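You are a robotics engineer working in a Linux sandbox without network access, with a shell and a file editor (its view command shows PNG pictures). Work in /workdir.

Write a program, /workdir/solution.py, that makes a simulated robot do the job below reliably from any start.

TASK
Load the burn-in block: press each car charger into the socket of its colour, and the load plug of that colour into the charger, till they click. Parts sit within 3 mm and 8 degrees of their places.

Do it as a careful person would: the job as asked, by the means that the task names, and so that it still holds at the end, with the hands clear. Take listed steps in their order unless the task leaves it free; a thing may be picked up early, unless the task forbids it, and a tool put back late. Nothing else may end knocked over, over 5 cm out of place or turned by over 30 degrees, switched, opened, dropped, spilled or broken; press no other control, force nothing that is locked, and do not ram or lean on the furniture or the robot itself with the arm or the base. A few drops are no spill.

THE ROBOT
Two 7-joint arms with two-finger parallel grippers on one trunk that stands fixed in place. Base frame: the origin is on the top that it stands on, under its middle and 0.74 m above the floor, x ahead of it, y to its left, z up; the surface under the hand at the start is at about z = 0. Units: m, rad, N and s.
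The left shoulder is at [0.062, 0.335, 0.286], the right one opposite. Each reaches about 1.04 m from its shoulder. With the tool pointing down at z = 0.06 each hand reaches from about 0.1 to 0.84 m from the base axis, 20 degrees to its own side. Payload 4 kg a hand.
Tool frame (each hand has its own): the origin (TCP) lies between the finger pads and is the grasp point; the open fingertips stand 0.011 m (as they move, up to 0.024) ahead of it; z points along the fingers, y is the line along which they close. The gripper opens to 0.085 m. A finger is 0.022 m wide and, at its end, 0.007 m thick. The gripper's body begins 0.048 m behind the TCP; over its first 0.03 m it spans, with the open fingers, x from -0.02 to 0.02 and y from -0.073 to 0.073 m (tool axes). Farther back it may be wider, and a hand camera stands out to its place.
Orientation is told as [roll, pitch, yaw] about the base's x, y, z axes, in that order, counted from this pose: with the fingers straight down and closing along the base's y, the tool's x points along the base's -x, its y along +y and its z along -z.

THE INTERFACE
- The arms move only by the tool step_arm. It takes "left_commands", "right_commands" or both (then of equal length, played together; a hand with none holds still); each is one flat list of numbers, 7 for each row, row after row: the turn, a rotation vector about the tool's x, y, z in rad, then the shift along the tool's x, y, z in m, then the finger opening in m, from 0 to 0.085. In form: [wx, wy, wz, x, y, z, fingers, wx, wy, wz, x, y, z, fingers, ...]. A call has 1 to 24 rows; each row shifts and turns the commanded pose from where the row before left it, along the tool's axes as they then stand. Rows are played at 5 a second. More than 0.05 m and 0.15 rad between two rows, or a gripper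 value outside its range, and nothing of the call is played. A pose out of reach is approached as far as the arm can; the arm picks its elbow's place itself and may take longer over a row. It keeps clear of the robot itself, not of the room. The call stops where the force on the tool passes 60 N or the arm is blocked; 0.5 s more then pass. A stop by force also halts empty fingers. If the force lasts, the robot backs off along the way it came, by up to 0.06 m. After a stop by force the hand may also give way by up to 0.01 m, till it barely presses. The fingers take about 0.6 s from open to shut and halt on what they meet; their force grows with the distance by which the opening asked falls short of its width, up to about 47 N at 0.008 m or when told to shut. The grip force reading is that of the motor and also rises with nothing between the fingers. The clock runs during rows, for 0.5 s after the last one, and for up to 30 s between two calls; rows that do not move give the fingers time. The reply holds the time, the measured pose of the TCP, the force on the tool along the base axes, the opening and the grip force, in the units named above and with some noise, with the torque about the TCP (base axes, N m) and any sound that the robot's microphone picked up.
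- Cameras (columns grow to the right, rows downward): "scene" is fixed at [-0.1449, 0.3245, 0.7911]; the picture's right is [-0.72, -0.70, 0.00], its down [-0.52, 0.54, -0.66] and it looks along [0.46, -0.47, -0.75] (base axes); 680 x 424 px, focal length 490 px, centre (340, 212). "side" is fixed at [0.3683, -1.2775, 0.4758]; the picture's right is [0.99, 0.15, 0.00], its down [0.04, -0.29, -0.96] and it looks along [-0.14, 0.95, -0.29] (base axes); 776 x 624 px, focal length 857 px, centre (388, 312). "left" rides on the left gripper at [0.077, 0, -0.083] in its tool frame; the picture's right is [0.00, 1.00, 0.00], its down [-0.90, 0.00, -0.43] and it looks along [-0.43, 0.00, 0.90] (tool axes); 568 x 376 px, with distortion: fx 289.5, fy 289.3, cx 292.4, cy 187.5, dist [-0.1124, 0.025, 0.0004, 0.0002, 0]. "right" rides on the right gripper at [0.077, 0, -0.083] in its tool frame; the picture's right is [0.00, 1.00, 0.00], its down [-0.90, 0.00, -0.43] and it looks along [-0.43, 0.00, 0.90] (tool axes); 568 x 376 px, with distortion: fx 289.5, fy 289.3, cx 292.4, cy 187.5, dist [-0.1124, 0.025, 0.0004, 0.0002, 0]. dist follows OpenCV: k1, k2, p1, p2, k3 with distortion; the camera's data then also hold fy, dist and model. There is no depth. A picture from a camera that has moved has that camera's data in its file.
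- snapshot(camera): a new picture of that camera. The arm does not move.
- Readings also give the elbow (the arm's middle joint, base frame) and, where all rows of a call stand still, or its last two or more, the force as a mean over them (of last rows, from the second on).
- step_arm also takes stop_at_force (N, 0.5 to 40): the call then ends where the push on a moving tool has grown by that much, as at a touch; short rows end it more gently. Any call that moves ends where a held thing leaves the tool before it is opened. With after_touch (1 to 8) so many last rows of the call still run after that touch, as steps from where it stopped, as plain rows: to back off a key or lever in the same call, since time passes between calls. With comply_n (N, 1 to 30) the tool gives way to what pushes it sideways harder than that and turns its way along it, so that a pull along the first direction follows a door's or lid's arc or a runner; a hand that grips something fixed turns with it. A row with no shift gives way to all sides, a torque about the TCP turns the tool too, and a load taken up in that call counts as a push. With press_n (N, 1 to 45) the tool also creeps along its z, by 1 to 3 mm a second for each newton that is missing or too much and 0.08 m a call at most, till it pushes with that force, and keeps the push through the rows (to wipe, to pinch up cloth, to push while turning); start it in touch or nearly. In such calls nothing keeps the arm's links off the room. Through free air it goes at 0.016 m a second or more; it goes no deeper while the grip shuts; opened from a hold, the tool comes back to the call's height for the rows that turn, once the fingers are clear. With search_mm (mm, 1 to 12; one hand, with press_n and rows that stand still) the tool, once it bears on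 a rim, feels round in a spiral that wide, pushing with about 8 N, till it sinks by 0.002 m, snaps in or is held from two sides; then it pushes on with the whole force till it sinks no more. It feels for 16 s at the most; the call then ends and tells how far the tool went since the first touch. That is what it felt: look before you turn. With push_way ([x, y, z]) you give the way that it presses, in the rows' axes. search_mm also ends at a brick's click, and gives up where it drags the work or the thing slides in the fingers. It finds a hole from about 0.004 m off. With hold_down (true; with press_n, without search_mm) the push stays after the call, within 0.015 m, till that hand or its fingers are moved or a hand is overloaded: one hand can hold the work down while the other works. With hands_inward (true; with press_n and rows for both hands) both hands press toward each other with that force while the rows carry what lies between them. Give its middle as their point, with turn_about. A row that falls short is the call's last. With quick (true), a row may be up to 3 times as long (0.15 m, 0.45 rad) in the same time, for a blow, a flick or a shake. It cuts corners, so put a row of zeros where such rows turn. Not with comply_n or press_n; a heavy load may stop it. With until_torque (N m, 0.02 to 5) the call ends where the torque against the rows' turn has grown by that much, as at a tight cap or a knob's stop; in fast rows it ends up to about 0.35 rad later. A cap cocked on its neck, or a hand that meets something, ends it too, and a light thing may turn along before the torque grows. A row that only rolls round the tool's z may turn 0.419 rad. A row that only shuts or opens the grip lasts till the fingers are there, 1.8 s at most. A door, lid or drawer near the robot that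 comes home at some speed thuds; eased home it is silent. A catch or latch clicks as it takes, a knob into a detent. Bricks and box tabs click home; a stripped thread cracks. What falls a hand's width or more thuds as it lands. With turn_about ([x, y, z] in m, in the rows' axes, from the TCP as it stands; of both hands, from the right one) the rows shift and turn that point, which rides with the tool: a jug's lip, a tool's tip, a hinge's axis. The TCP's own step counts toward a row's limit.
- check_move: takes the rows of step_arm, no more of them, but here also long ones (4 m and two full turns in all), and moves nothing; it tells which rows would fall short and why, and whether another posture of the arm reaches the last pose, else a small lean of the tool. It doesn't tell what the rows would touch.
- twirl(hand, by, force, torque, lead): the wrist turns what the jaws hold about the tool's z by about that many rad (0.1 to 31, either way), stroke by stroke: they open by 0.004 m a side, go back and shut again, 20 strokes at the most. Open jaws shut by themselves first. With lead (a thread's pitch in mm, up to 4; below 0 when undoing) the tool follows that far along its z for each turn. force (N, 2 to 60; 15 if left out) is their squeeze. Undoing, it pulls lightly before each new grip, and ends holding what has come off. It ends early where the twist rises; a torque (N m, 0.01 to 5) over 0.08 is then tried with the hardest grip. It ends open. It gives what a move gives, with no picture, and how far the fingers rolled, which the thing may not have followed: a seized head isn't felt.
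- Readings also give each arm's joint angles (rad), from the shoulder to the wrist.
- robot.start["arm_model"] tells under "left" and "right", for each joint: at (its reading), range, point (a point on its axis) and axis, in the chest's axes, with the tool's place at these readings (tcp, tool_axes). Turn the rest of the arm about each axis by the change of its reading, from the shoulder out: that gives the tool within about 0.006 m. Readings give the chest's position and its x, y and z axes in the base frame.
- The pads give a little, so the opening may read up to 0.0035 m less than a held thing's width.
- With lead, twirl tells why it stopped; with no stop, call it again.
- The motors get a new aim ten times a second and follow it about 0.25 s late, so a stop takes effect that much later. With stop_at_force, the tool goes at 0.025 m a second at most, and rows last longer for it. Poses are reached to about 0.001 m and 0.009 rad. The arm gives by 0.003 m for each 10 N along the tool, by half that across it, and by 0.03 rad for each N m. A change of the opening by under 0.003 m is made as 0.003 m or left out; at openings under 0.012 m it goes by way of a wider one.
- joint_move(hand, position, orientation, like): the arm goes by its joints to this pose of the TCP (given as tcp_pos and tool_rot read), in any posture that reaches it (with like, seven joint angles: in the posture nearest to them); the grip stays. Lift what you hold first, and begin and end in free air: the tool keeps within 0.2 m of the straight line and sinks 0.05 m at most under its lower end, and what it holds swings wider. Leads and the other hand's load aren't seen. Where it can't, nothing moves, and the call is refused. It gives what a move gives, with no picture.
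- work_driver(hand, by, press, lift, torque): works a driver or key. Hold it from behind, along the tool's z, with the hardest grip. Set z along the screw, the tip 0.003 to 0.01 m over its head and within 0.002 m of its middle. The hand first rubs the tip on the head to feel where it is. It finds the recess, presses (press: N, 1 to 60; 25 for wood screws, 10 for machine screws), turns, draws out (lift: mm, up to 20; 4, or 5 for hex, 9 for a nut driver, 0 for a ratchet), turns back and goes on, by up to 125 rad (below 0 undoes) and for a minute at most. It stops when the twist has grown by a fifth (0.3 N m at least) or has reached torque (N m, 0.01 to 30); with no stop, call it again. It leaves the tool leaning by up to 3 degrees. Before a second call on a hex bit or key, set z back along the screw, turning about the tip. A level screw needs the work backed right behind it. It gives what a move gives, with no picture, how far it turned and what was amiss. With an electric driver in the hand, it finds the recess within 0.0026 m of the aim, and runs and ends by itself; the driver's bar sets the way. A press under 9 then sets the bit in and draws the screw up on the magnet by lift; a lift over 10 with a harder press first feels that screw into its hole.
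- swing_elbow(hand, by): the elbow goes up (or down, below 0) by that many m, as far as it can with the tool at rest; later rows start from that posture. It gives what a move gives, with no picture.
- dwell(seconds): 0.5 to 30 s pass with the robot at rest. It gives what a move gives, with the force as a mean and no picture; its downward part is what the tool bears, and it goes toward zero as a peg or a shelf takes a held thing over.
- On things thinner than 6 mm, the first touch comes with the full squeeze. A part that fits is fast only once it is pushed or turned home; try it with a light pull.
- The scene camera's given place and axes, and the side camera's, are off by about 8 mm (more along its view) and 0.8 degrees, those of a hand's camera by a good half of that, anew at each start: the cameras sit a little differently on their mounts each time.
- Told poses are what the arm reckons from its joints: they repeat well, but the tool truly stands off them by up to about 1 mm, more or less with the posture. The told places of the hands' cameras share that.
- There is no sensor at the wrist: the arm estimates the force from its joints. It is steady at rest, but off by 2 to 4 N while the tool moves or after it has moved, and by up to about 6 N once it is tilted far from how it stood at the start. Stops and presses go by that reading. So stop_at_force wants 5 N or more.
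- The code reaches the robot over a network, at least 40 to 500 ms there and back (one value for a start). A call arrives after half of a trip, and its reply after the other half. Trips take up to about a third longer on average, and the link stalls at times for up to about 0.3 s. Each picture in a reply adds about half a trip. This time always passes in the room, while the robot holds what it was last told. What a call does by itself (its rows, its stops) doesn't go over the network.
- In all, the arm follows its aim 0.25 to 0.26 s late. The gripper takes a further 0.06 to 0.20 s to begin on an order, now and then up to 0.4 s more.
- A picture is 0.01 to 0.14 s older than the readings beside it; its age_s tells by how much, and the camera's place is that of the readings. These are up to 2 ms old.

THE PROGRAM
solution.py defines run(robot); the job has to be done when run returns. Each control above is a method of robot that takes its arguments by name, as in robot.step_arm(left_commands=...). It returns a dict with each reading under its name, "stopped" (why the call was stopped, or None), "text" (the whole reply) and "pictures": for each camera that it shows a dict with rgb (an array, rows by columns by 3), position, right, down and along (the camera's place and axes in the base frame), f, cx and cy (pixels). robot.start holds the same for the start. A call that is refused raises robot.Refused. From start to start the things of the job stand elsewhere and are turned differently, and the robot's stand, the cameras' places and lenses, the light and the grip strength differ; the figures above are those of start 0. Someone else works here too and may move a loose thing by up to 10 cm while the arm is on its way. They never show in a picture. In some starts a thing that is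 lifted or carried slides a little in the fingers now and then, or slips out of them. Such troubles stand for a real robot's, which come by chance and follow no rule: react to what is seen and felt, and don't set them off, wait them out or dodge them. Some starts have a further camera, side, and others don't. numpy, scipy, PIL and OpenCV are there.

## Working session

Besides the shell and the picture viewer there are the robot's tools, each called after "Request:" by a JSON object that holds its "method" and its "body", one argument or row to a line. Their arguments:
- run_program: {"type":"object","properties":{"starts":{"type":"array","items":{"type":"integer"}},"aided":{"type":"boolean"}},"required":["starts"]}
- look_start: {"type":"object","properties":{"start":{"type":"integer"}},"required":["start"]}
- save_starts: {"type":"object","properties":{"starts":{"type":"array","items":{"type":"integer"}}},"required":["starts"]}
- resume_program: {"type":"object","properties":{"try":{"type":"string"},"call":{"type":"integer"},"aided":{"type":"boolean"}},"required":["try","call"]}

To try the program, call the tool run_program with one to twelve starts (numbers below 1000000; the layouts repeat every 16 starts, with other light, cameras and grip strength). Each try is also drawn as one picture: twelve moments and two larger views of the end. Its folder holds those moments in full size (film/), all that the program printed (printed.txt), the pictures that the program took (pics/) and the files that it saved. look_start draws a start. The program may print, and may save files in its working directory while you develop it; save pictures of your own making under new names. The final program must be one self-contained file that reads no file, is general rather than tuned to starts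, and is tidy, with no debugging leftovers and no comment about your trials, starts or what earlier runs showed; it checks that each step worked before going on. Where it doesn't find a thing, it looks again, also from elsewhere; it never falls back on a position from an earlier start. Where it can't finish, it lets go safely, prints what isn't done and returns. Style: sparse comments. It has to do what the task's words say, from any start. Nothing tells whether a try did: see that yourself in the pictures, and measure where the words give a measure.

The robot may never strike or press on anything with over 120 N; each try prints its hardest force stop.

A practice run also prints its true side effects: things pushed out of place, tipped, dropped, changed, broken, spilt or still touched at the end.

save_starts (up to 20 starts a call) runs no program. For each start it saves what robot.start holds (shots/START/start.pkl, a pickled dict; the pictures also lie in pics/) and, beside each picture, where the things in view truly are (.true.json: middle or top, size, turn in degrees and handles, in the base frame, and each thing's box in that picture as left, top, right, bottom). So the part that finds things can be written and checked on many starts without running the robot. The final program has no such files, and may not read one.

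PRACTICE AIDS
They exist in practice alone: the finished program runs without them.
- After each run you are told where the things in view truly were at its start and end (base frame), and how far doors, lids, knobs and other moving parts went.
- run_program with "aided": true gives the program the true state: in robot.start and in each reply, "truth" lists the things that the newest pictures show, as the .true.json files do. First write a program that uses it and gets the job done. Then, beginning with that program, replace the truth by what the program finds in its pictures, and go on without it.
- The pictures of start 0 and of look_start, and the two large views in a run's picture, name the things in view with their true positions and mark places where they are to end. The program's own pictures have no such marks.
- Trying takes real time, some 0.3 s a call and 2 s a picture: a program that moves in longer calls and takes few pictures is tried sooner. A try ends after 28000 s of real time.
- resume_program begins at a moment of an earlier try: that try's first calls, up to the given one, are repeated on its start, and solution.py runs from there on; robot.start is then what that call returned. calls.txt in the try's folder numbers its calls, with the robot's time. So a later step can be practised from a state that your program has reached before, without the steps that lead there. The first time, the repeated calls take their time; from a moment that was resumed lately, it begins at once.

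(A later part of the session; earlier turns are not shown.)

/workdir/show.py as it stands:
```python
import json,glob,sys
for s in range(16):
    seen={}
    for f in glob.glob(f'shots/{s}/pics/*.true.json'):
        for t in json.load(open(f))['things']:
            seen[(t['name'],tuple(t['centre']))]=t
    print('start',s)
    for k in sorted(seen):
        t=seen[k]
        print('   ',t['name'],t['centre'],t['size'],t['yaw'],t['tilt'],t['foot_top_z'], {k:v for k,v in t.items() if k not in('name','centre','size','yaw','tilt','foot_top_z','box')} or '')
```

View /workdir/pics/m0.png

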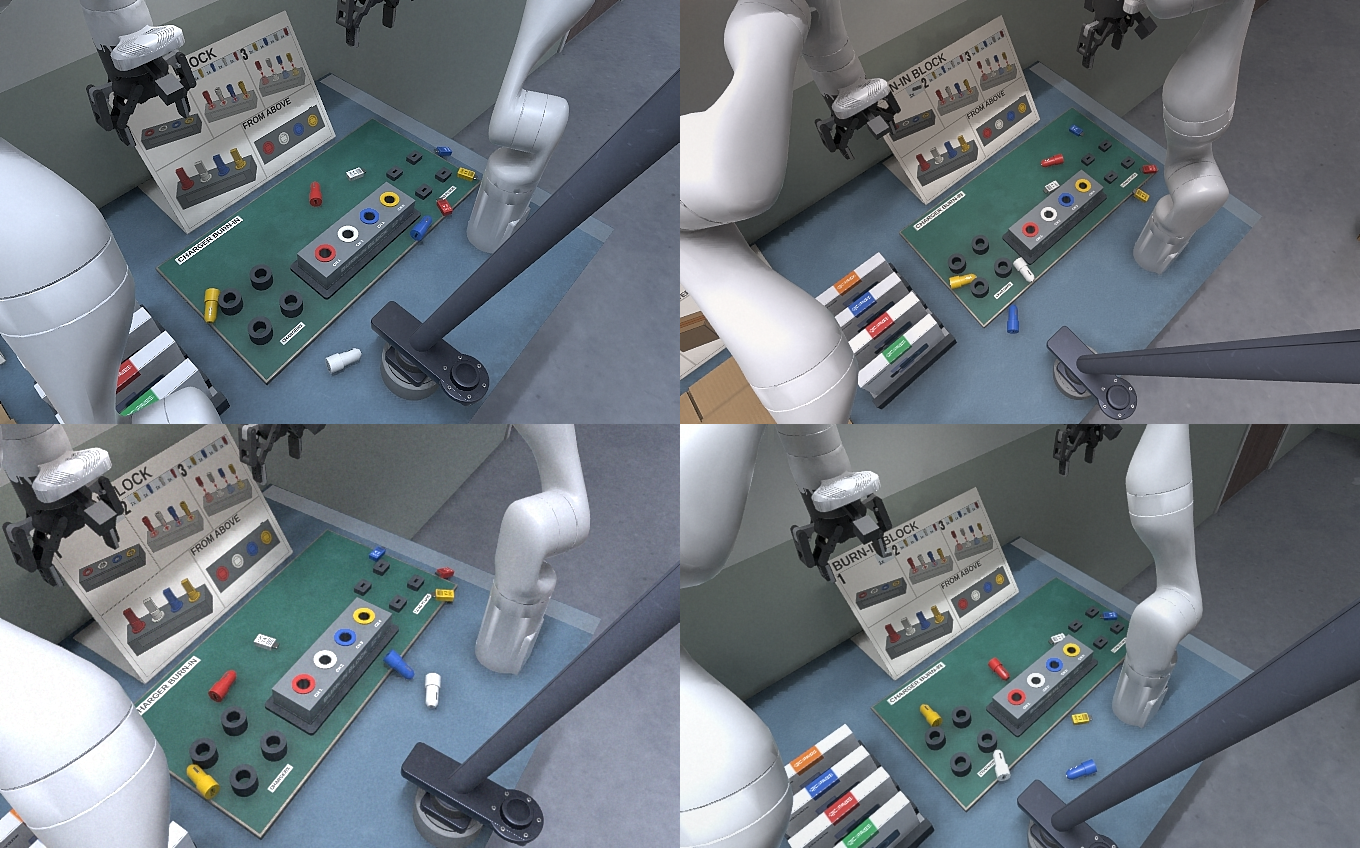

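View /workdir/pics/m1.png

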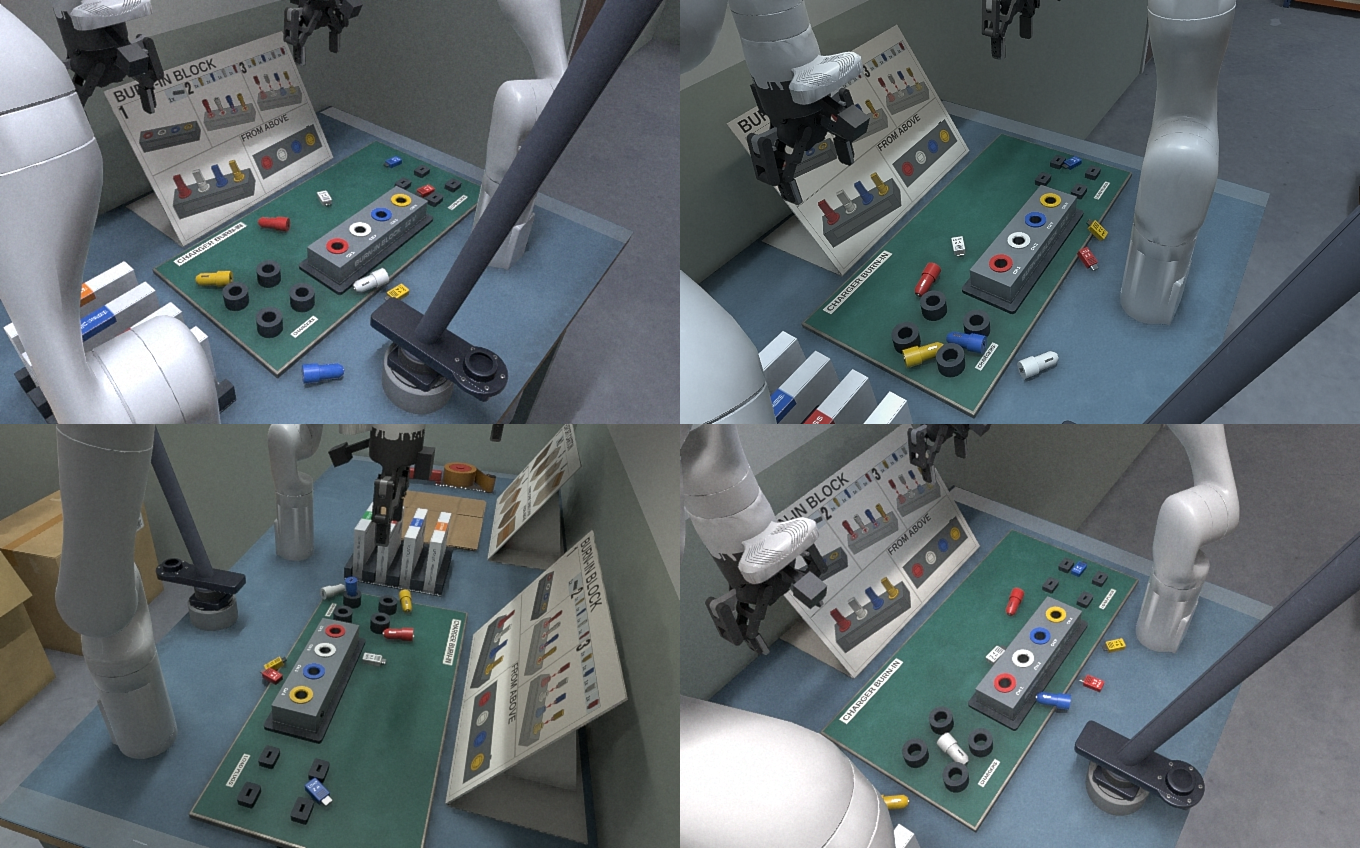

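View /workdir/pics/m2.png

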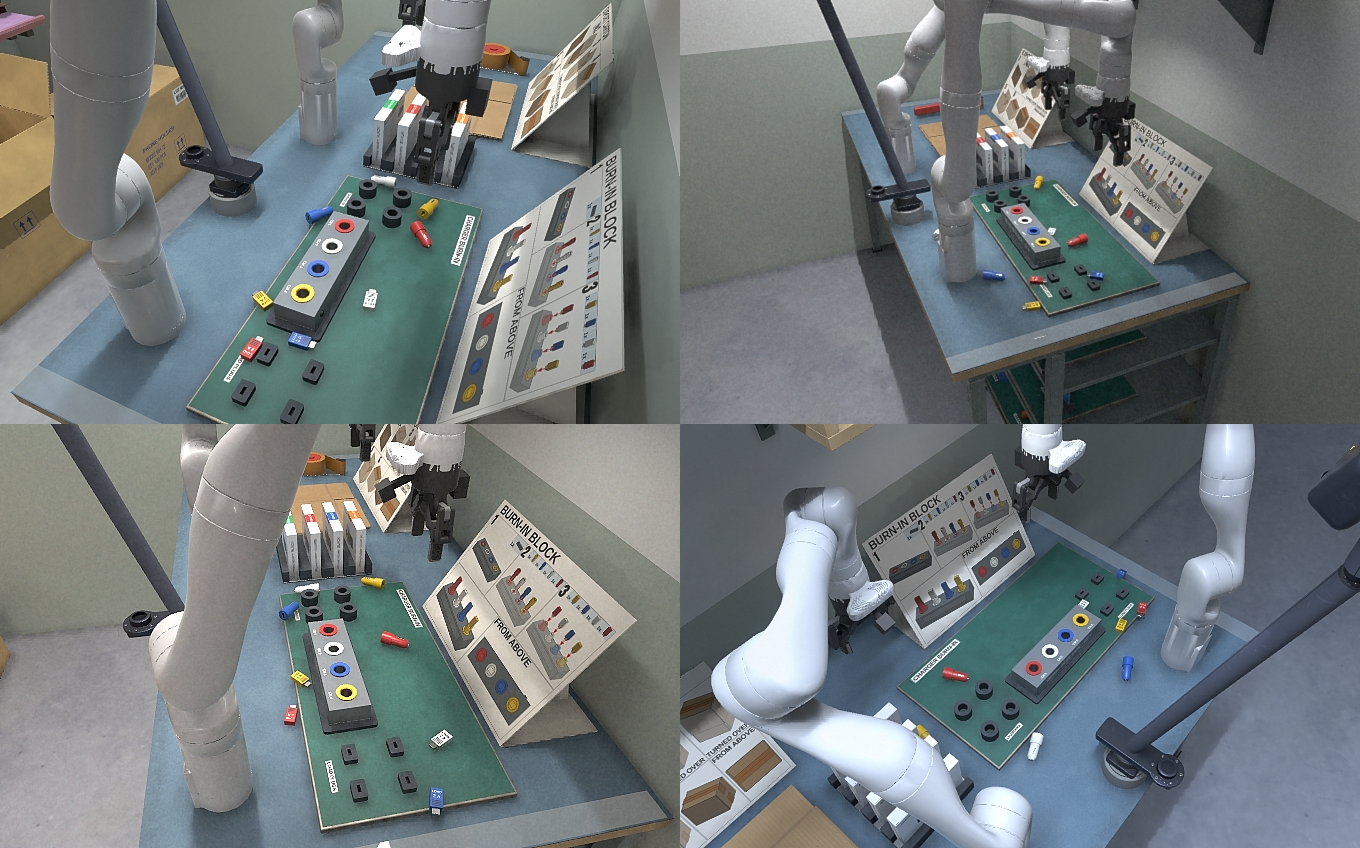

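View /workdir/pics/m3.png

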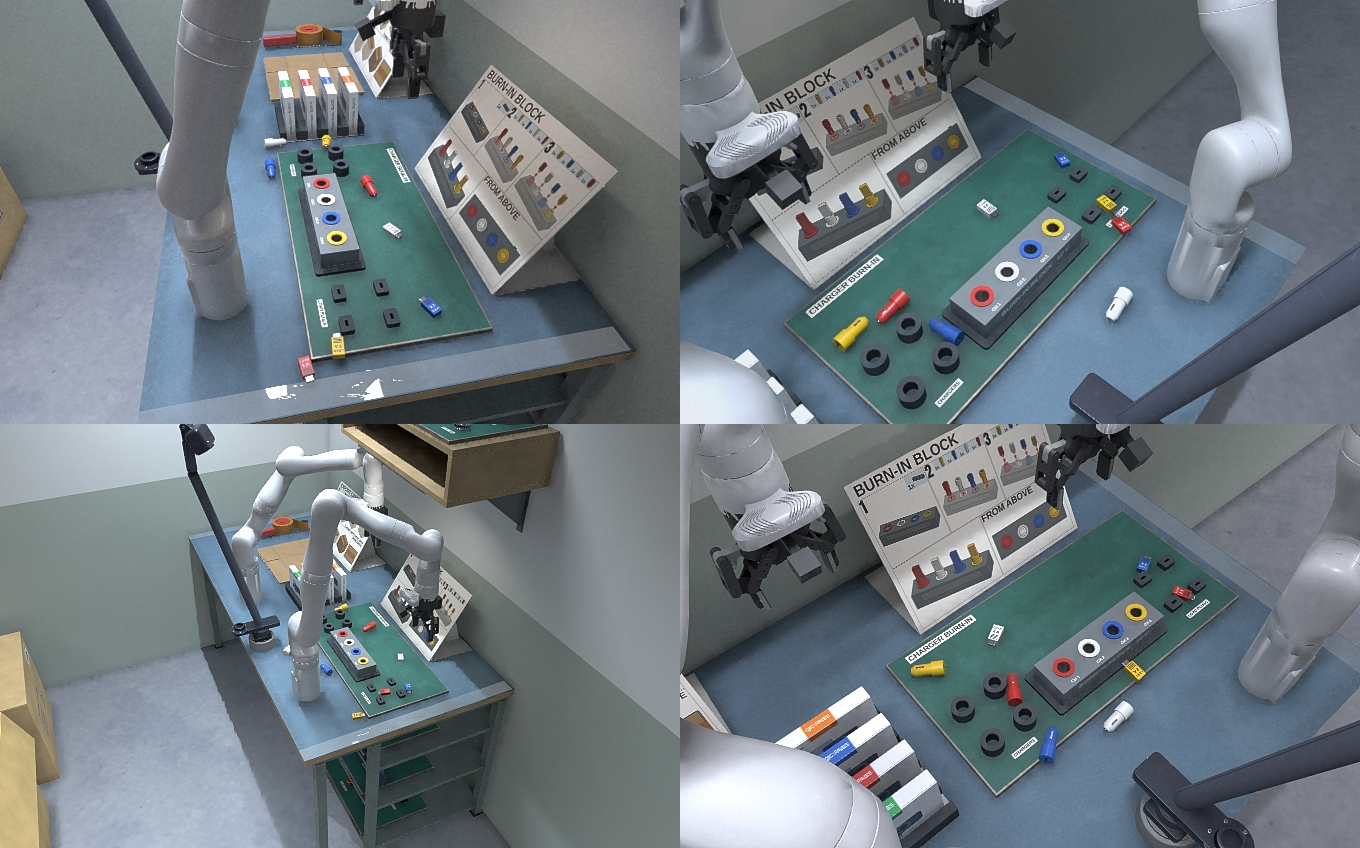

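```bash
cd /workdir; python3 show.py | grep -vE "charger|plug|block|pallet" | cut -c1-100 | head -70; python3 -c "
import pickle
import numpy as np
for s in range(16):
    d=pickle.load(open(f'shots/{s}/start.pkl','rb'))
    print(s,d['left_tcp_pos'],d['right_tcp_pos'],d['left_tool_rot'],d['right_tool_rot'],d['chest position'],list(d['pictures']),d['pictures']['scene']['position'],d['pictures']['scene']['f'],d['pictures']['left']['f'],d['pictures']['right']['f'],d['pictures']['right']['rgb'].shape, d['arm_model']['left']['point'][0], d['arm_model']['right']['point'][0])
"
```

```text
start 0
    blue-sealed box [0.314, 0.335, 0.067] [0.165, 0.025, 0.126] -90.0 0 [0.004, 0.13] 
    burn-in leaflet [0.591, -0.123, 0.133] [0.42, 0.193, 0.265] -91.0 0 [0.0, 0.265] 
    green-sealed box [0.198, 0.335, 0.067] [0.165, 0.025, 0.126] -90.0 0 [0.004, 0.13] 
    orange-sealed box [0.372, 0.333, 0.067] [0.165, 0.025, 0.126] -90.0 0 [0.004, 0.13] 
    red-sealed box [0.256, 0.333, 0.067] [0.165, 0.025, 0.126] -90.0 0 [0.004, 0.13] 
    ribbed foam stand [0.285, 0.335, 0.017] [0.19, 0.236, 0.034] -90.0 0 [0.0, 0.034] 
start 1
    blue-sealed box [0.364, 0.235, 0.067] [0.165, 0.025, 0.126] -90.0 0 [0.004, 0.13] 
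    burn-in leaflet [0.642, -0.225, 0.133] [0.42, 0.193, 0.265] -89.0 0 [0.0, 0.265] 
    green-sealed box [0.248, 0.235, 0.067] [0.165, 0.025, 0.126] -90.0 0 [0.004, 0.13] 
    orange-sealed box [0.422, 0.233, 0.067] [0.165, 0.025, 0.126] -90.0 0 [0.004, 0.13] 
    red-sealed box [0.306, 0.233, 0.067] [0.165, 0.025, 0.126] -90.0 0 [0.004, 0.13] 
    ribbed foam stand [0.335, 0.235, 0.017] [0.19, 0.236, 0.034] -90.0 0 [0.0, 0.034] 
start 2
    blue-sealed box [0.364, 0.335, 0.067] [0.165, 0.025, 0.126] -90.0 0 [0.004, 0.13] 
    burn-in leaflet [0.635, -0.13, 0.133] [0.42, 0.193, 0.265] -90.0 0 [0.0, 0.265] 
    green-sealed box [0.248, 0.335, 0.067] [0.165, 0.025, 0.126] -90.0 0 [0.004, 0.13] 
    orange-sealed box [0.422, 0.333, 0.067] [0.165, 0.025, 0.126] -90.0 0 [0.004, 0.13] 
    red-sealed box [0.306, 0.333, 0.067] [0.165, 0.025, 0.126] -90.0 0 [0.004, 0.13] 
    ribbed foam stand [0.335, 0.335, 0.017] [0.19, 0.236, 0.034] -90.0 0 [0.0, 0.034] 
start 3
    blue-sealed box [0.314, 0.235, 0.067] [0.165, 0.025, 0.126] -90.0 0 [0.004, 0.13] 
    burn-in leaflet [0.596, -0.211, 0.133] [0.42, 0.193, 0.265] -89.0 0 [0.0, 0.265] 
    orange-sealed box [0.372, 0.233, 0.067] [0.165, 0.025, 0.126] -90.0 0 [0.004, 0.13] 
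    red-sealed box [0.256, 0.233, 0.067] [0.165, 0.025, 0.126] -90.0 0 [0.004, 0.13] 
start 4
    blue-sealed box [0.314, 0.285, 0.067] [0.165, 0.025, 0.126] -90.0 0 [0.004, 0.13] 
    burn-in leaflet [0.588, -0.153, 0.133] [0.42, 0.193, 0.265] -89.0 0 [0.0, 0.265] 
    green-sealed box [0.198, 0.285, 0.067] [0.165, 0.025, 0.126] -90.0 0 [0.004, 0.13] 
    orange-sealed box [0.372, 0.283, 0.067] [0.165, 0.025, 0.126] -90.0 0 [0.004, 0.13] 
    red-sealed box [0.256, 0.283, 0.067] [0.165, 0.025, 0.126] -90.0 0 [0.004, 0.13] 
    ribbed foam stand [0.285, 0.285, 0.017] [0.19, 0.236, 0.034] -90.0 0 [0.0, 0.034] 
start 5
    blue-sealed box [0.364, 0.135, 0.067] [0.165, 0.025, 0.126] -90.0 0 [0.004, 0.13] 
    burn-in leaflet [0.641, -0.339, 0.133] [0.42, 0.193, 0.265] -88.0 0 [0.0, 0.265] 
    green-sealed box [0.248, 0.135, 0.067] [0.165, 0.025, 0.126] -90.0 0 [0.004, 0.13] 
    orange-sealed box [0.422, 0.133, 0.067] [0.165, 0.025, 0.126] -90.0 0 [0.004, 0.13] 
    red-sealed box [0.306, 0.133, 0.067] [0.165, 0.025, 0.126] -90.0 0 [0.004, 0.13] 
    ribbed foam stand [0.335, 0.135, 0.017] [0.19, 0.236, 0.034] -90.0 0 [0.0, 0.034] 
start 6
    blue-sealed box [0.364, 0.335, 0.067] [0.165, 0.025, 0.126] -90.0 0 [0.004, 0.13] 
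    burn-in leaflet [0.634, -0.098, 0.133] [0.42, 0.193, 0.265] -90.0 0 [0.0, 0.265] 
    green-sealed box [0.248, 0.335, 0.067] [0.165, 0.025, 0.126] -90.0 0 [0.004, 0.13] 
    orange-sealed box [0.422, 0.333, 0.067] [0.165, 0.025, 0.126] -90.0 0 [0.004, 0.13] 
    red-sealed box [0.306, 0.333, 0.067] [0.165, 0.025, 0.126] -90.0 0 [0.004, 0.13] 
    ribbed foam stand [0.335, 0.335, 0.017] [0.19, 0.236, 0.034] -90.0 0 [0.0, 0.034] 
start 7
    blue-sealed box [0.314, 0.335, 0.067] [0.165, 0.025, 0.126] -90.0 0 [0.004, 0.13] 
    burn-in leaflet [0.597, -0.145, 0.133] [0.42, 0.193, 0.265] -89.0 0 [0.0, 0.265] 
    green-sealed box [0.198, 0.335, 0.067] [0.165, 0.025, 0.126] -90.0 0 [0.004, 0.13] 
    orange-sealed box [0.372, 0.333, 0.067] [0.165, 0.025, 0.126] -90.0 0 [0.004, 0.13] 
    red-sealed box [0.256, 0.333, 0.067] [0.165, 0.025, 0.126] -90.0 0 [0.004, 0.13] 
    ribbed foam stand [0.285, 0.335, 0.017] [0.19, 0.236, 0.034] -90.0 0 [0.0, 0.034] 
start 8
    blue-sealed box [0.364, 0.335, 0.067] [0.165, 0.025, 0.126] -90.0 0 [0.004, 0.13] 
    burn-in leaflet [0.641, -0.121, 0.133] [0.42, 0.193, 0.265] -91.0 0 [0.0, 0.265] 
    green-sealed box [0.248, 0.335, 0.067] [0.165, 0.025, 0.126] -90.0 0 [0.004, 0.13] 
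    orange-sealed box [0.422, 0.333, 0.067] [0.165, 0.025, 0.126] -90.0 0 [0.004, 0.13] 
    red-sealed box [0.306, 0.333, 0.067] [0.165, 0.025, 0.126] -90.0 0 [0.004, 0.13] 
    ribbed foam stand [0.335, 0.335, 0.017] [0.19, 0.236, 0.034] -90.0 0 [0.0, 0.034] 
start 9
    blue-sealed box [0.364, 0.185, 0.067] [0.165, 0.025, 0.126] -90.0 0 [0.004, 0.13] 
    burn-in leaflet [0.646, -0.295, 0.133] [0.42, 0.193, 0.265] -90.0 0 [0.0, 0.265] 
    orange-sealed box [0.422, 0.183, 0.067] [0.165, 0.025, 0.126] -90.0 0 [0.004, 0.13] 
    red-sealed box [0.306, 0.183, 0.067] [0.165, 0.025, 0.126] -90.0 0 [0.004, 0.13] 
    ribbed foam stand [0.335, 0.185, 0.017] [0.19, 0.236, 0.034] -90.0 0 [0.0, 0.034] 
start 10
    blue-sealed box [0.364, 0.335, 0.067] [0.165, 0.025, 0.126] -90.0 0 [0.004, 0.13] 
    burn-in leaflet [0.632, -0.135, 0.133] [0.42, 0.193, 0.265] -90.0 0 [0.0, 0.265] 
0 [0.4512, 0.0901, 0.3113] [0.3594, -0.2869, 0.345] [0.0, 0.0, 0.0] [0.0, 0.0, 0.0] [0.0001, 0.0, 0.2859] ['scene', 'right', 'left', 'side'] [-0.1449  0.3245  0.7911] 489.5 289.5 289.5 (376, 568, 3) [0.06, 0.33, -0.1283] [0.06, -0.33, -0.1283]
1 [0.542, 0.0429, 0.2979] [0.3822, -0.4345, 0.3315] [0.0, 0.0, 0.002] [0.0, -0.002, 0.0] [0.0001, -0.0, 0.2859] ['scene', 'right', 'left', 'side'] [-0.0382  0.1869  0.9004] 413.0 289.5 289.5 (376, 568, 3) [0.06, 0.33, -0.1283] [0.06, -0.33, -0.1283]
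2 [0.5355, 0.0921, 0.2965] [0.4813, -0.2523, 0.2808] [0.0, 0.0, 0.0] [0.0, 0.0, 0.0] [-0.0001, 0.0, 0.2857] ['scene', 'right', 'left', 'side'] [-0.0569  0.3698  0.7889] 566.3 289.5 289.5 (376, 568, 3) [0.06, 0.33, -0.1283] [0.06, -0.33, -0.1283]
3 [0.4598, 0.005, 0.3748] [0.4502, -0.5572, 0.346] [0.0, 0.0, 0.0] [0.0, 0.0, 0.0] [-0.0002, -0.0001, 0.2859] ['scene', 'right', 'left', 'side'] [-0.1224  0.2254  0.8203] 425.8 289.5 289.5 (376, 568, 3) [0.06, 0.33, -0.1283] [0.06, -0.33, -0.1283]
4 [0.4409, 0.1306, 0.3142] [0.4636, -0.2839, 0.2851] [0.0, 0.0, 0.002] [0.0, -0.002, -0.002] [-0.0001, -0.0, 0.2855] ['scene', 'right', 'left', 'side'] [-0.2231  0.422   0.6515] 524.9 289.5 289.5 (376, 568, 3) [0.06, 0.33, -0.1283] [0.06, -0.33, -0.1283]
5 [0.452, -0.0845, 0.2825] [0.3889, -0.4713, 0.3231] [0.0, 0.0, 0.0] [0.0, 0.0, 0.0] [0.0, 0.0001, 0.2859] ['scene', 'right', 'left', 'side'] [-0.0344  0.2736  0.7007] 545.1 289.5 289.5 (376, 568, 3) [0.06, 0.33, -0.1283] [0.06, -0.33, -0.1283]
6 [0.502, 0.376, 0.3424] [0.373, -0.0505, 0.2959] [0.0, -0.002, 0.0] [0.0, 0.0, 0.0] [-0.0, 0.0001, 0.2857] ['scene', 'right', 'left', 'side'] [ 0.5005 -0.7667  0.6298] 497.1 289.5 289.5 (376, 568, 3) [0.06, 0.33, -0.1283] [0.06, -0.33, -0.1283]
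7 [0.4329, 0.1541, 0.2987] [0.4828, -0.2504, 0.2831] [0.0, 0.0, 0.0] [-0.002, 0.0, 0.0] [-0.0001, -0.0001, 0.2859] ['scene', 'right', 'left', 'side'] [-0.0516  0.394   0.8261] 530.1 289.5 289.5 (376, 568, 3) [0.06, 0.33, -0.1283] [0.06, -0.33, -0.1283]
8 [0.3301, 0.1798, 0.3729] [0.4478, -0.1063, 0.3007] [-0.002, 0.0, -0.002] [0.0, 0.0, 0.0] [0.0001, 0.0001, 0.2858] ['scene', 'right', 'left', 'side'] [ 0.5484 -0.6731  0.6832] 471.5 289.5 289.5 (376, 568, 3) [0.06, 0.33, -0.1283] [0.06, -0.33, -0.1283]
9 [0.4516, -0.085, 0.3065] [0.3917, -0.4894, 0.3566] [0.0, 0.0, 0.0] [0.0, 0.0, 0.0] [-0.0002, -0.0, 0.2859] ['scene', 'right', 'left', 'side'] [-0.2761 -1.5417  0.9484] 582.5 289.5 289.5 (376, 568, 3) [0.06, 0.33, -0.1283] [0.06, -0.33, -0.1283]
10 [0.4035, 0.221, 0.339] [0.4507, -0.0905, 0.2787] [0.0, 0.0, 0.0] [0.0, 0.0, 0.002] [-0.0002, 0.0, 0.2857] ['scene', 'right', 'left', 'side'] [ 0.1484 -0.7914  0.701 ] 475.2 289.5 289.5 (376, 568, 3) [0.06, 0.33, -0.1283] [0.06, -0.33, -0.1283]
11 [0.4992, 0.2163, 0.2756] [0.4116, -0.2057, 0.3624] [0.002, 0.0, 0.0] [0.001, -0.002, 0.0] [0.0, 0.0, 0.2857] ['scene', 'right', 'left', 'side'] [-0.1455  0.5183  1.1641] 582.5 289.5 289.5 (376, 568, 3) [0.06, 0.33, -0.1283] [0.06, -0.33, -0.1283]
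12 [0.414, 0.1995, 0.3747] [0.4378, -0.1385, 0.3118] [0.0, 0.0, 0.0] [0.0, 0.002, 0.002] [0.0001, -0.0, 0.2858] ['scene', 'right', 'left', 'side'] [ 0.1568 -0.8964  0.6737] 453.7 289.5 289.5 (376, 568, 3) [0.06, 0.33, -0.1283] [0.06, -0.33, -0.1283]
13 [0.4343, 0.1511, 0.3106] [0.4875, -0.2401, 0.2768] [0.0, 0.0, 0.0] [0.0, 0.0, -0.002] [0.0, -0.0, 0.2859] ['scene', 'right', 'left', 'side'] [-0.0741  0.3087  0.8217] 582.5 289.5 289.5 (376, 568, 3) [0.06, 0.33, -0.1283] [0.06, -0.33, -0.1283]
14 [0.4591, -0.0277, 0.3779] [0.3982, -0.5116, 0.2938] [0.0, -0.002, 0.0] [0.0, 0.0, 0.0] [0.0001, 0.0001, 0.2859] ['scene', 'right', 'left', 'side'] [-0.4514 -1.7797  1.4301] 582.5 289.5 289.5 (376, 568, 3) [0.06, 0.33, -0.1283] [0.06, -0.33, -0.1283]
15 [0.4766, 0.2611, 0.3508] [0.3588, -0.1124, 0.3716] [0.002, -0.002, -0.002] [0.0, 0.0, 0.002] [0.0001, -0.0001, 0.2857] ['scene', 'right', 'left', 'side'] [-0.0656  0.3439  0.9085] 582.5 289.5 289.5 (376, 568, 3) [0.06, 0.33, -0.1283] [0.06, -0.33, -0.1283]
```

```bash
cd /workdir; cat > base.py <<'E'
import numpy as np, cv2, pickle
from scipy.spatial.transform import Rotation as Rot
R0 = np.diag([-1.0, 1.0, -1.0])
def rpy2R(rpy): return Rot.from_euler('xyz', rpy).as_matrix() @ R0
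def R2rpy(R): return Rot.from_matrix(R @ R0.T).as_euler('xyz')
class Arm:
    def __init__(s, robot, name):
        s.robot=robot; s.name=name; s.grip=0.085; s.take(robot.start); s.p=s.mp.copy(); s.R=s.mR.copy()
    def take(s, r):
        s.r=r; s.mp=np.array(r[s.name+'_tcp_pos']); s.mR=rpy2R(r[s.name+'_tool_rot'])
        s.f=np.array(r[s.name+'_force']); s.w=r[s.name+'_grip_width']; s.q=np.array(r[s.name+'_joint angles'])
    def rows(s,p,R,grip,step=0.045,turn=0.14,n=None):
        p=np.array(p,float); rv=Rot.from_matrix(s.R.T@R).as_rotvec()
        n=n or max(1,int(np.ceil(np.linalg.norm(p-s.p)/step)),int(np.ceil(np.linalg.norm(rv)/turn)))
        out=[];Rc=s.R.copy();d=(p-s.p)/n;dR=Rot.from_rotvec(rv/n).as_matrix()
        for i in range(n):
            out.append([*(rv/n),*(Rc.T@d),grip]);Rc=Rc@dR
        return out
    def go(s,p,R=None,grip=None,step=0.045,turn=0.14,n=None,**kw):
        R=s.R if R is None else R
        if grip is not None: s.grip=grip
        rows=s.rows(p,R,s.grip,step,turn,n)
        for i in range(0,len(rows),24):
            r=s.robot.step_arm(**{s.name+'_commands':[float(v) for row in rows[i:i+24] for v in row]},**kw)
            s.take(r)
            if r['stopped']: break
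        s.p=np.array(p,float);s.R=R
        err=np.linalg.norm(s.mp-s.p)
        if r['stopped'] or err>0.003: print('go',s.name,np.round(p,4),'->',s.mp,r['stopped']); s.p=s.mp.copy(); s.R=s.mR.copy()
        return r
    def snap(s):
        r=s.robot.snapshot(camera=s.name); return r['pictures'][s.name]
E
cat > mk.sh <<'E'
#!/bin/bash
cat base.py "$1" > solution.py
E
chmod +x mk.sh
cat > e1.py <<'E'
def run(robot):
    a=Arm(robot,'right')
    r=a.go([0.30,-0.2,0.25]); print(r['text'], list(r['pictures']))
    a.snap()
    a.go([0.30,-0.125,0.25],rpy2R([0,-0.5,0])); a.snap()
    a.go([0.42,-0.05,0.22],rpy2R([0,-0.5,0])); a.snap()
    a.go([0.42,-0.22,0.22],rpy2R([0,-0.5,0])); a.snap()
    a.go([0.45,-0.22,0.13],rpy2R([0,-0.4,0])); a.snap()
    a.go([0.30,-0.16,0.15],rpy2R([0,0,0]))
    a.go([0.27,-0.16,0.10],rpy2R([0,0.3,0])); a.snap()
    a.go([0.38,-0.156,0.12],rpy2R([0,0,0]))
    a.go([0.38,-0.156,0.05],rpy2R([0,0,0])); a.snap()
    a.go([0.38,-0.156,0.12],rpy2R([0,0,0]))
    a.go([0.36,-0.262,0.12],rpy2R([0,0,0]))
    a.go([0.36,-0.262,0.045],rpy2R([0,0,0])); a.snap()
    r=a.go([0.36,-0.262,0.2],rpy2R([0,0,0])); print(r['text'])
E
./mk.sh e1.py
```

```text
(no output)
```

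Request:
{"method": "run_program", "body": {
  "starts": [0],
  "aided": true
}}

```text
start 0: the program ran to its end; ended at 20 s after 21 calls; force stops 0; side effects: none; picture: runs/002_start0/film.png
truly, at the start (base frame, m): car charger middle [0.38, -0.156, 0.024], turned 23.0 degrees; load plug middle [0.166, -0.316, 0.018], turned -118.0 degrees; car charger middle [0.088, 0.065, 0.012], turned -26.0 degrees; load plug middle [0.36, -0.262, 0.018], turned 161.0 degrees; car charger middle [0.161, -0.238, 0.024], turned -142.0 degrees; load plug middle [0.27, -0.456, 0.013], turned -26.0 degrees; car charger middle [0.316, 0.16, 0.024], turned -170.0 degrees; load plug middle [0.18, -0.426, 0.018], turned 106.0 degrees; burn-in leaflet middle [0.591, -0.123, 0.133], turned -91.0 degrees; orange-sealed box middle [0.372, 0.333, 0.067], turned -90.0 degrees; burn-in block middle [0.235, -0.13, 0.038], turned -90.0 degrees; blue-sealed box middle [0.314, 0.335, 0.067], turned -90.0 degrees; burn-in pallet middle [0.31, -0.13, 0.019], turned -90.0 degrees; red-sealed box middle [0.256, 0.333, 0.067], turned -90.0 degrees; ribbed foam stand middle [0.285, 0.335, 0.017], turned -90.0 degrees; green-sealed box middle [0.198, 0.335, 0.067], turned -90.0 degrees
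truly, at the end (base frame, m): car charger middle [0.38, -0.156, 0.024], turned 23.0 degrees; load plug middle [0.166, -0.316, 0.018], turned -118.0 degrees; car charger middle [0.088, 0.065, 0.012], turned -26.0 degrees; load plug middle [0.36, -0.262, 0.018], turned 161.0 degrees; car charger middle [0.161, -0.238, 0.024], turned -142.0 degrees; load plug middle [0.27, -0.456, 0.013], turned -26.0 degrees; car charger middle [0.316, 0.16, 0.024], turned -170.0 degrees; load plug middle [0.18, -0.426, 0.018], turned 106.0 degrees; burn-in pallet middle [0.31, -0.13, 0.019], turned -90.0 degrees; burn-in block middle [0.235, -0.13, 0.038], turned -90.0 degrees; burn-in leaflet middle [0.591, -0.123, 0.133], turned -91.0 degrees; orange-sealed box middle [0.372, 0.333, 0.067], turned -90.0 degrees; blue-sealed box middle [0.314, 0.335, 0.067], turned -90.0 degrees; scrap tray middle [0.33, -0.33, -0.168], turned -90.0 degrees; red-sealed box middle [0.256, 0.333, 0.067], turned -90.0 degrees; ribbed foam stand middle [0.285, 0.335, 0.017], turned -90.0 degrees
time: 1.6
left_tcp_pos: [0.4512, 0.0901, 0.3113]
left_tool_rot: [0.0, 0.0, 0.0]
left_force: [0.0, 0.0, 0.0]
left_torque: [0.0, 0.0, 0.0]
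left_grip_width: 0.0853
left_grip_force: 0.0
left_joint angles: [0.305, 0.391, -0.367, 1.384, 0.14, 1.391, 2.47]
left_elbow: [0.213, 0.2879, 0.6761]
right_tcp_pos: [0.2997, -0.2002, 0.2504]
right_tool_rot: [-0.002, 0.0, 0.0]
right_force: [1.8, 0.0, -0.1]
right_torque: [-0.04, 0.29, 0.04]
right_grip_width: 0.0853
right_grip_force: 0.0
right_joint angles: [2.187, -0.424, 1.307, 2.096, 0.443, 1.199, 2.065]
right_elbow: [0.165, -0.4609, 0.672]
right joints allow a turn about the tool's z of: [5.585, -1.92]
chest position: [0.0001, 0.0, 0.2859]
chest axes: [[1.0, 0.0, 0.0], [0.0, 1.0, 0.0], [0.0, 0.0, 1.0]] []
time: 19.8
left_tcp_pos: [0.4513, 0.0899, 0.3111]
left_tool_rot: [0.002, 0.0, 0.0]
left_force: [-0.1, 0.8, -0.4]
left_torque: [-0.14, -0.03, 0.0]
left_grip_width: 0.0853
left_grip_force: 0.1
left_joint angles: [0.307, 0.393, -0.367, 1.382, 0.141, 1.393, 2.468]
left_elbow: [0.2129, 0.2881, 0.6749]
right_tcp_pos: [0.3595, -0.2622, 0.2007]
right_tool_rot: [0.0, 0.0, -0.002]
right_force: [-0.6, -1.3, -0.2]
right_torque: [0.27, -0.27, 0.1]
right_grip_width: 0.0853
right_grip_force: 0.0
right_joint angles: [-0.061, 0.155, -0.318, 2.082, 0.063, 0.913, 2.848]
right_elbow: [0.122, -0.34, 0.7022]
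right joints allow a turn about the tool's z of: [6.109, -0.175]
chest position: [0.0001, 0.0, 0.2859]
chest axes: [[1.0, 0.0, 0.0], [0.0, 1.0, 0.0], [0.0, 0.0, 1.0]]
```

```bash
cd /workdir; ls runs/002_start0 runs/002_start0/pics; cat runs/002_start0/calls.txt | cut -c1-200| head; cat > mont.py <<'E'
import sys,cv2,numpy as np
# mont.py out cols scale files...
out,cols,sc=sys.argv[1],int(sys.argv[2]),float(sys.argv[3])
ims=[]
for f in sys.argv[4:]:
    crop=None
    if '@' in f: f,c=f.split('@'); crop=list(map(int,c.split(',')))
    im=cv2.imread(f)
    if crop: im=im[crop[1]:crop[3],crop[0]:crop[2]]
    im=cv2.resize(im,None,fx=sc,fy=sc,interpolation=cv2.INTER_CUBIC if sc>1 else cv2.INTER_AREA)
    cv2.putText(im,f.split('/')[-1][:-4],(3,12),0,0.4,(0,255,255),1)
    ims.append(im)
h=max(i.shape[0] for i in ims);w=max(i.shape[1] for i in ims)
W=np.zeros((h*((len(ims)+cols-1)//cols),w*cols,3),np.uint8)
for k,i in enumerate(ims): W[k//cols*h:k//cols*h+i.shape[0],k%cols*w:k%cols*w+i.shape[1]]=i
cv2.imwrite(out,W)
E
python3 mont.py pics/a.png 2 1.3 $(ls runs/002_start0/pics/*right.png | tail -8 | head -8)
```

```text
runs/002_start0:
calls.txt
film
film.png
pics
printed.txt
solution.py

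runs/002_start0/pics:
000_left.json
000_left.png
000_right.json
000_right.png
000_scene.json
000_scene.png
000_side.json
000_side.png
002_right.json
002_right.png
004_right.json
004_right.png
006_right.json
006_right.png
009_right.json
009_right.png
011_right.json
011_right.png
015_right.json
015_right.png
018_right.json
018_right.png
023_right.json
023_right.png
1 1.6 s step_arm
2 1.7 s snapshot
3 3.2 s step_arm
4 3.3 s snapshot
5 4.8 s step_arm
6 4.9 s snapshot
7 7.1 s step_arm
8 7.2 s snapshot
9 8.9 s step_arm
10 9.0 s snapshot
```

View /workdir/pics/a.png

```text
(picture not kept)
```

```bash
cd /workdir; P=runs/002_start0/pics; python3 mont.py pics/a.png 2 4 $P/018_right.png@230,150,390,290 $P/023_right.png@220,170,380,310 $P/011_right.png@420,170,568,310 $P/009_right.png@190,230,350,370
```

```text
(no output)
```

View /workdir/pics/a.png

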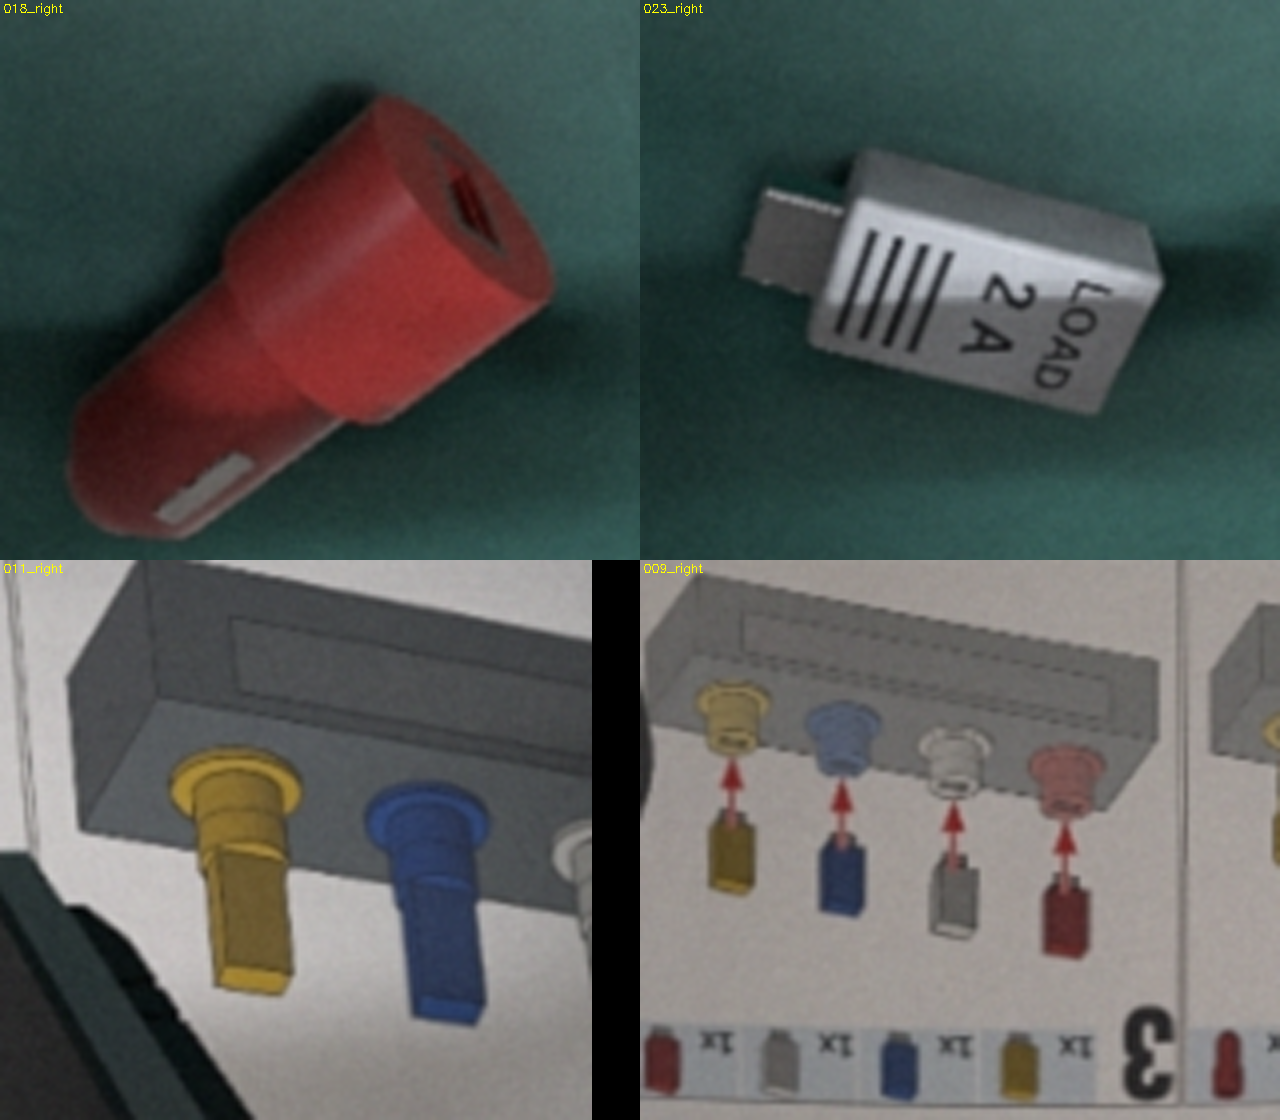

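View /workdir/runs/002_start0/film.png

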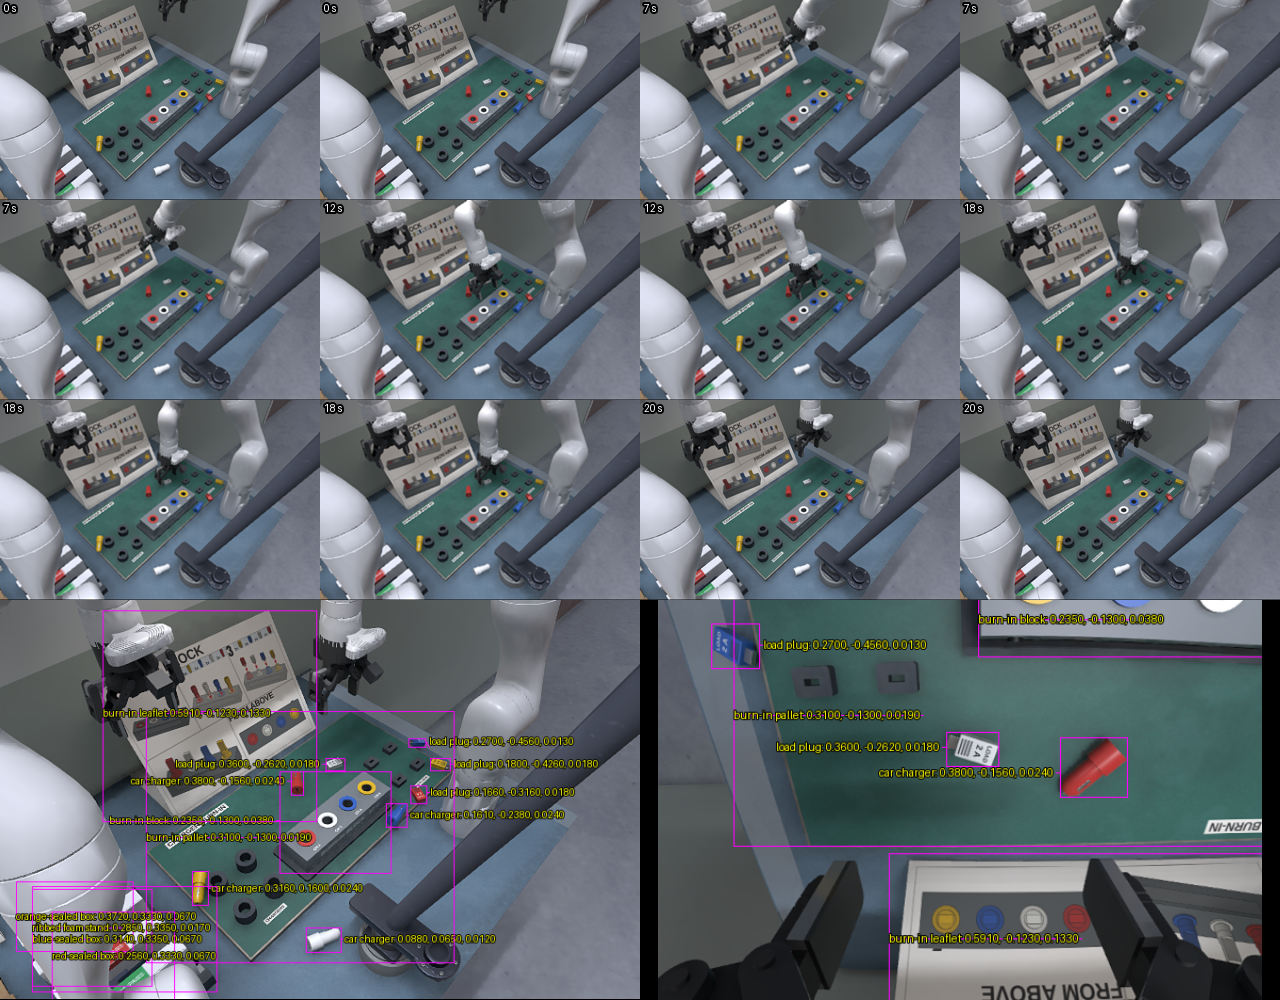

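```bash
cd /workdir
cat > e2.py <<'E'
def run(robot):
    a=Arm(robot,'right'); b=Arm(robot,'left')
    a.go([0.36,-0.45,0.15]); robot.snapshot(camera='side')
    a.go([0.36,-0.45,0.15],grip=0.02,n=5); robot.snapshot(camera='side')
    r=a.go([0.36,-0.45,0.15],rpy2R([0,0,np.pi/2])); robot.snapshot(camera='side'); print(r['text']); a.snap()
    a.go([0.36,-0.45,0.15],grip=0.085,n=5); robot.snapshot(camera='side'); a.snap()
    a.go([0.36,-0.45,0.15],grip=0.04,n=5); robot.snapshot(camera='side'); a.snap()
    a.go([0.36,-0.45,0.15],grip=0.0,n=5); robot.snapshot(camera='side'); a.snap()
    a.go([0.36,-0.45,0.15],rpy2R([0,0,0]),grip=0.04)
    for p in ([0.166,-0.316,0.03],[0.05,-0.128,0.03],[0.088,0.065,0.03]):
        d=a.R.T@(np.array([p[0],p[1],0.15])-a.p)
        r=robot.check_move(right_commands=[0,0,0,*d,0.04,0,0,0,0,0,0.12,0.04]); print({k:v for k,v in r.items() if k!='pictures'})
    print([m for m in dir(robot) if m[0]!='_'])
E
./mk.sh e2.py
```

```text
(no output)
```

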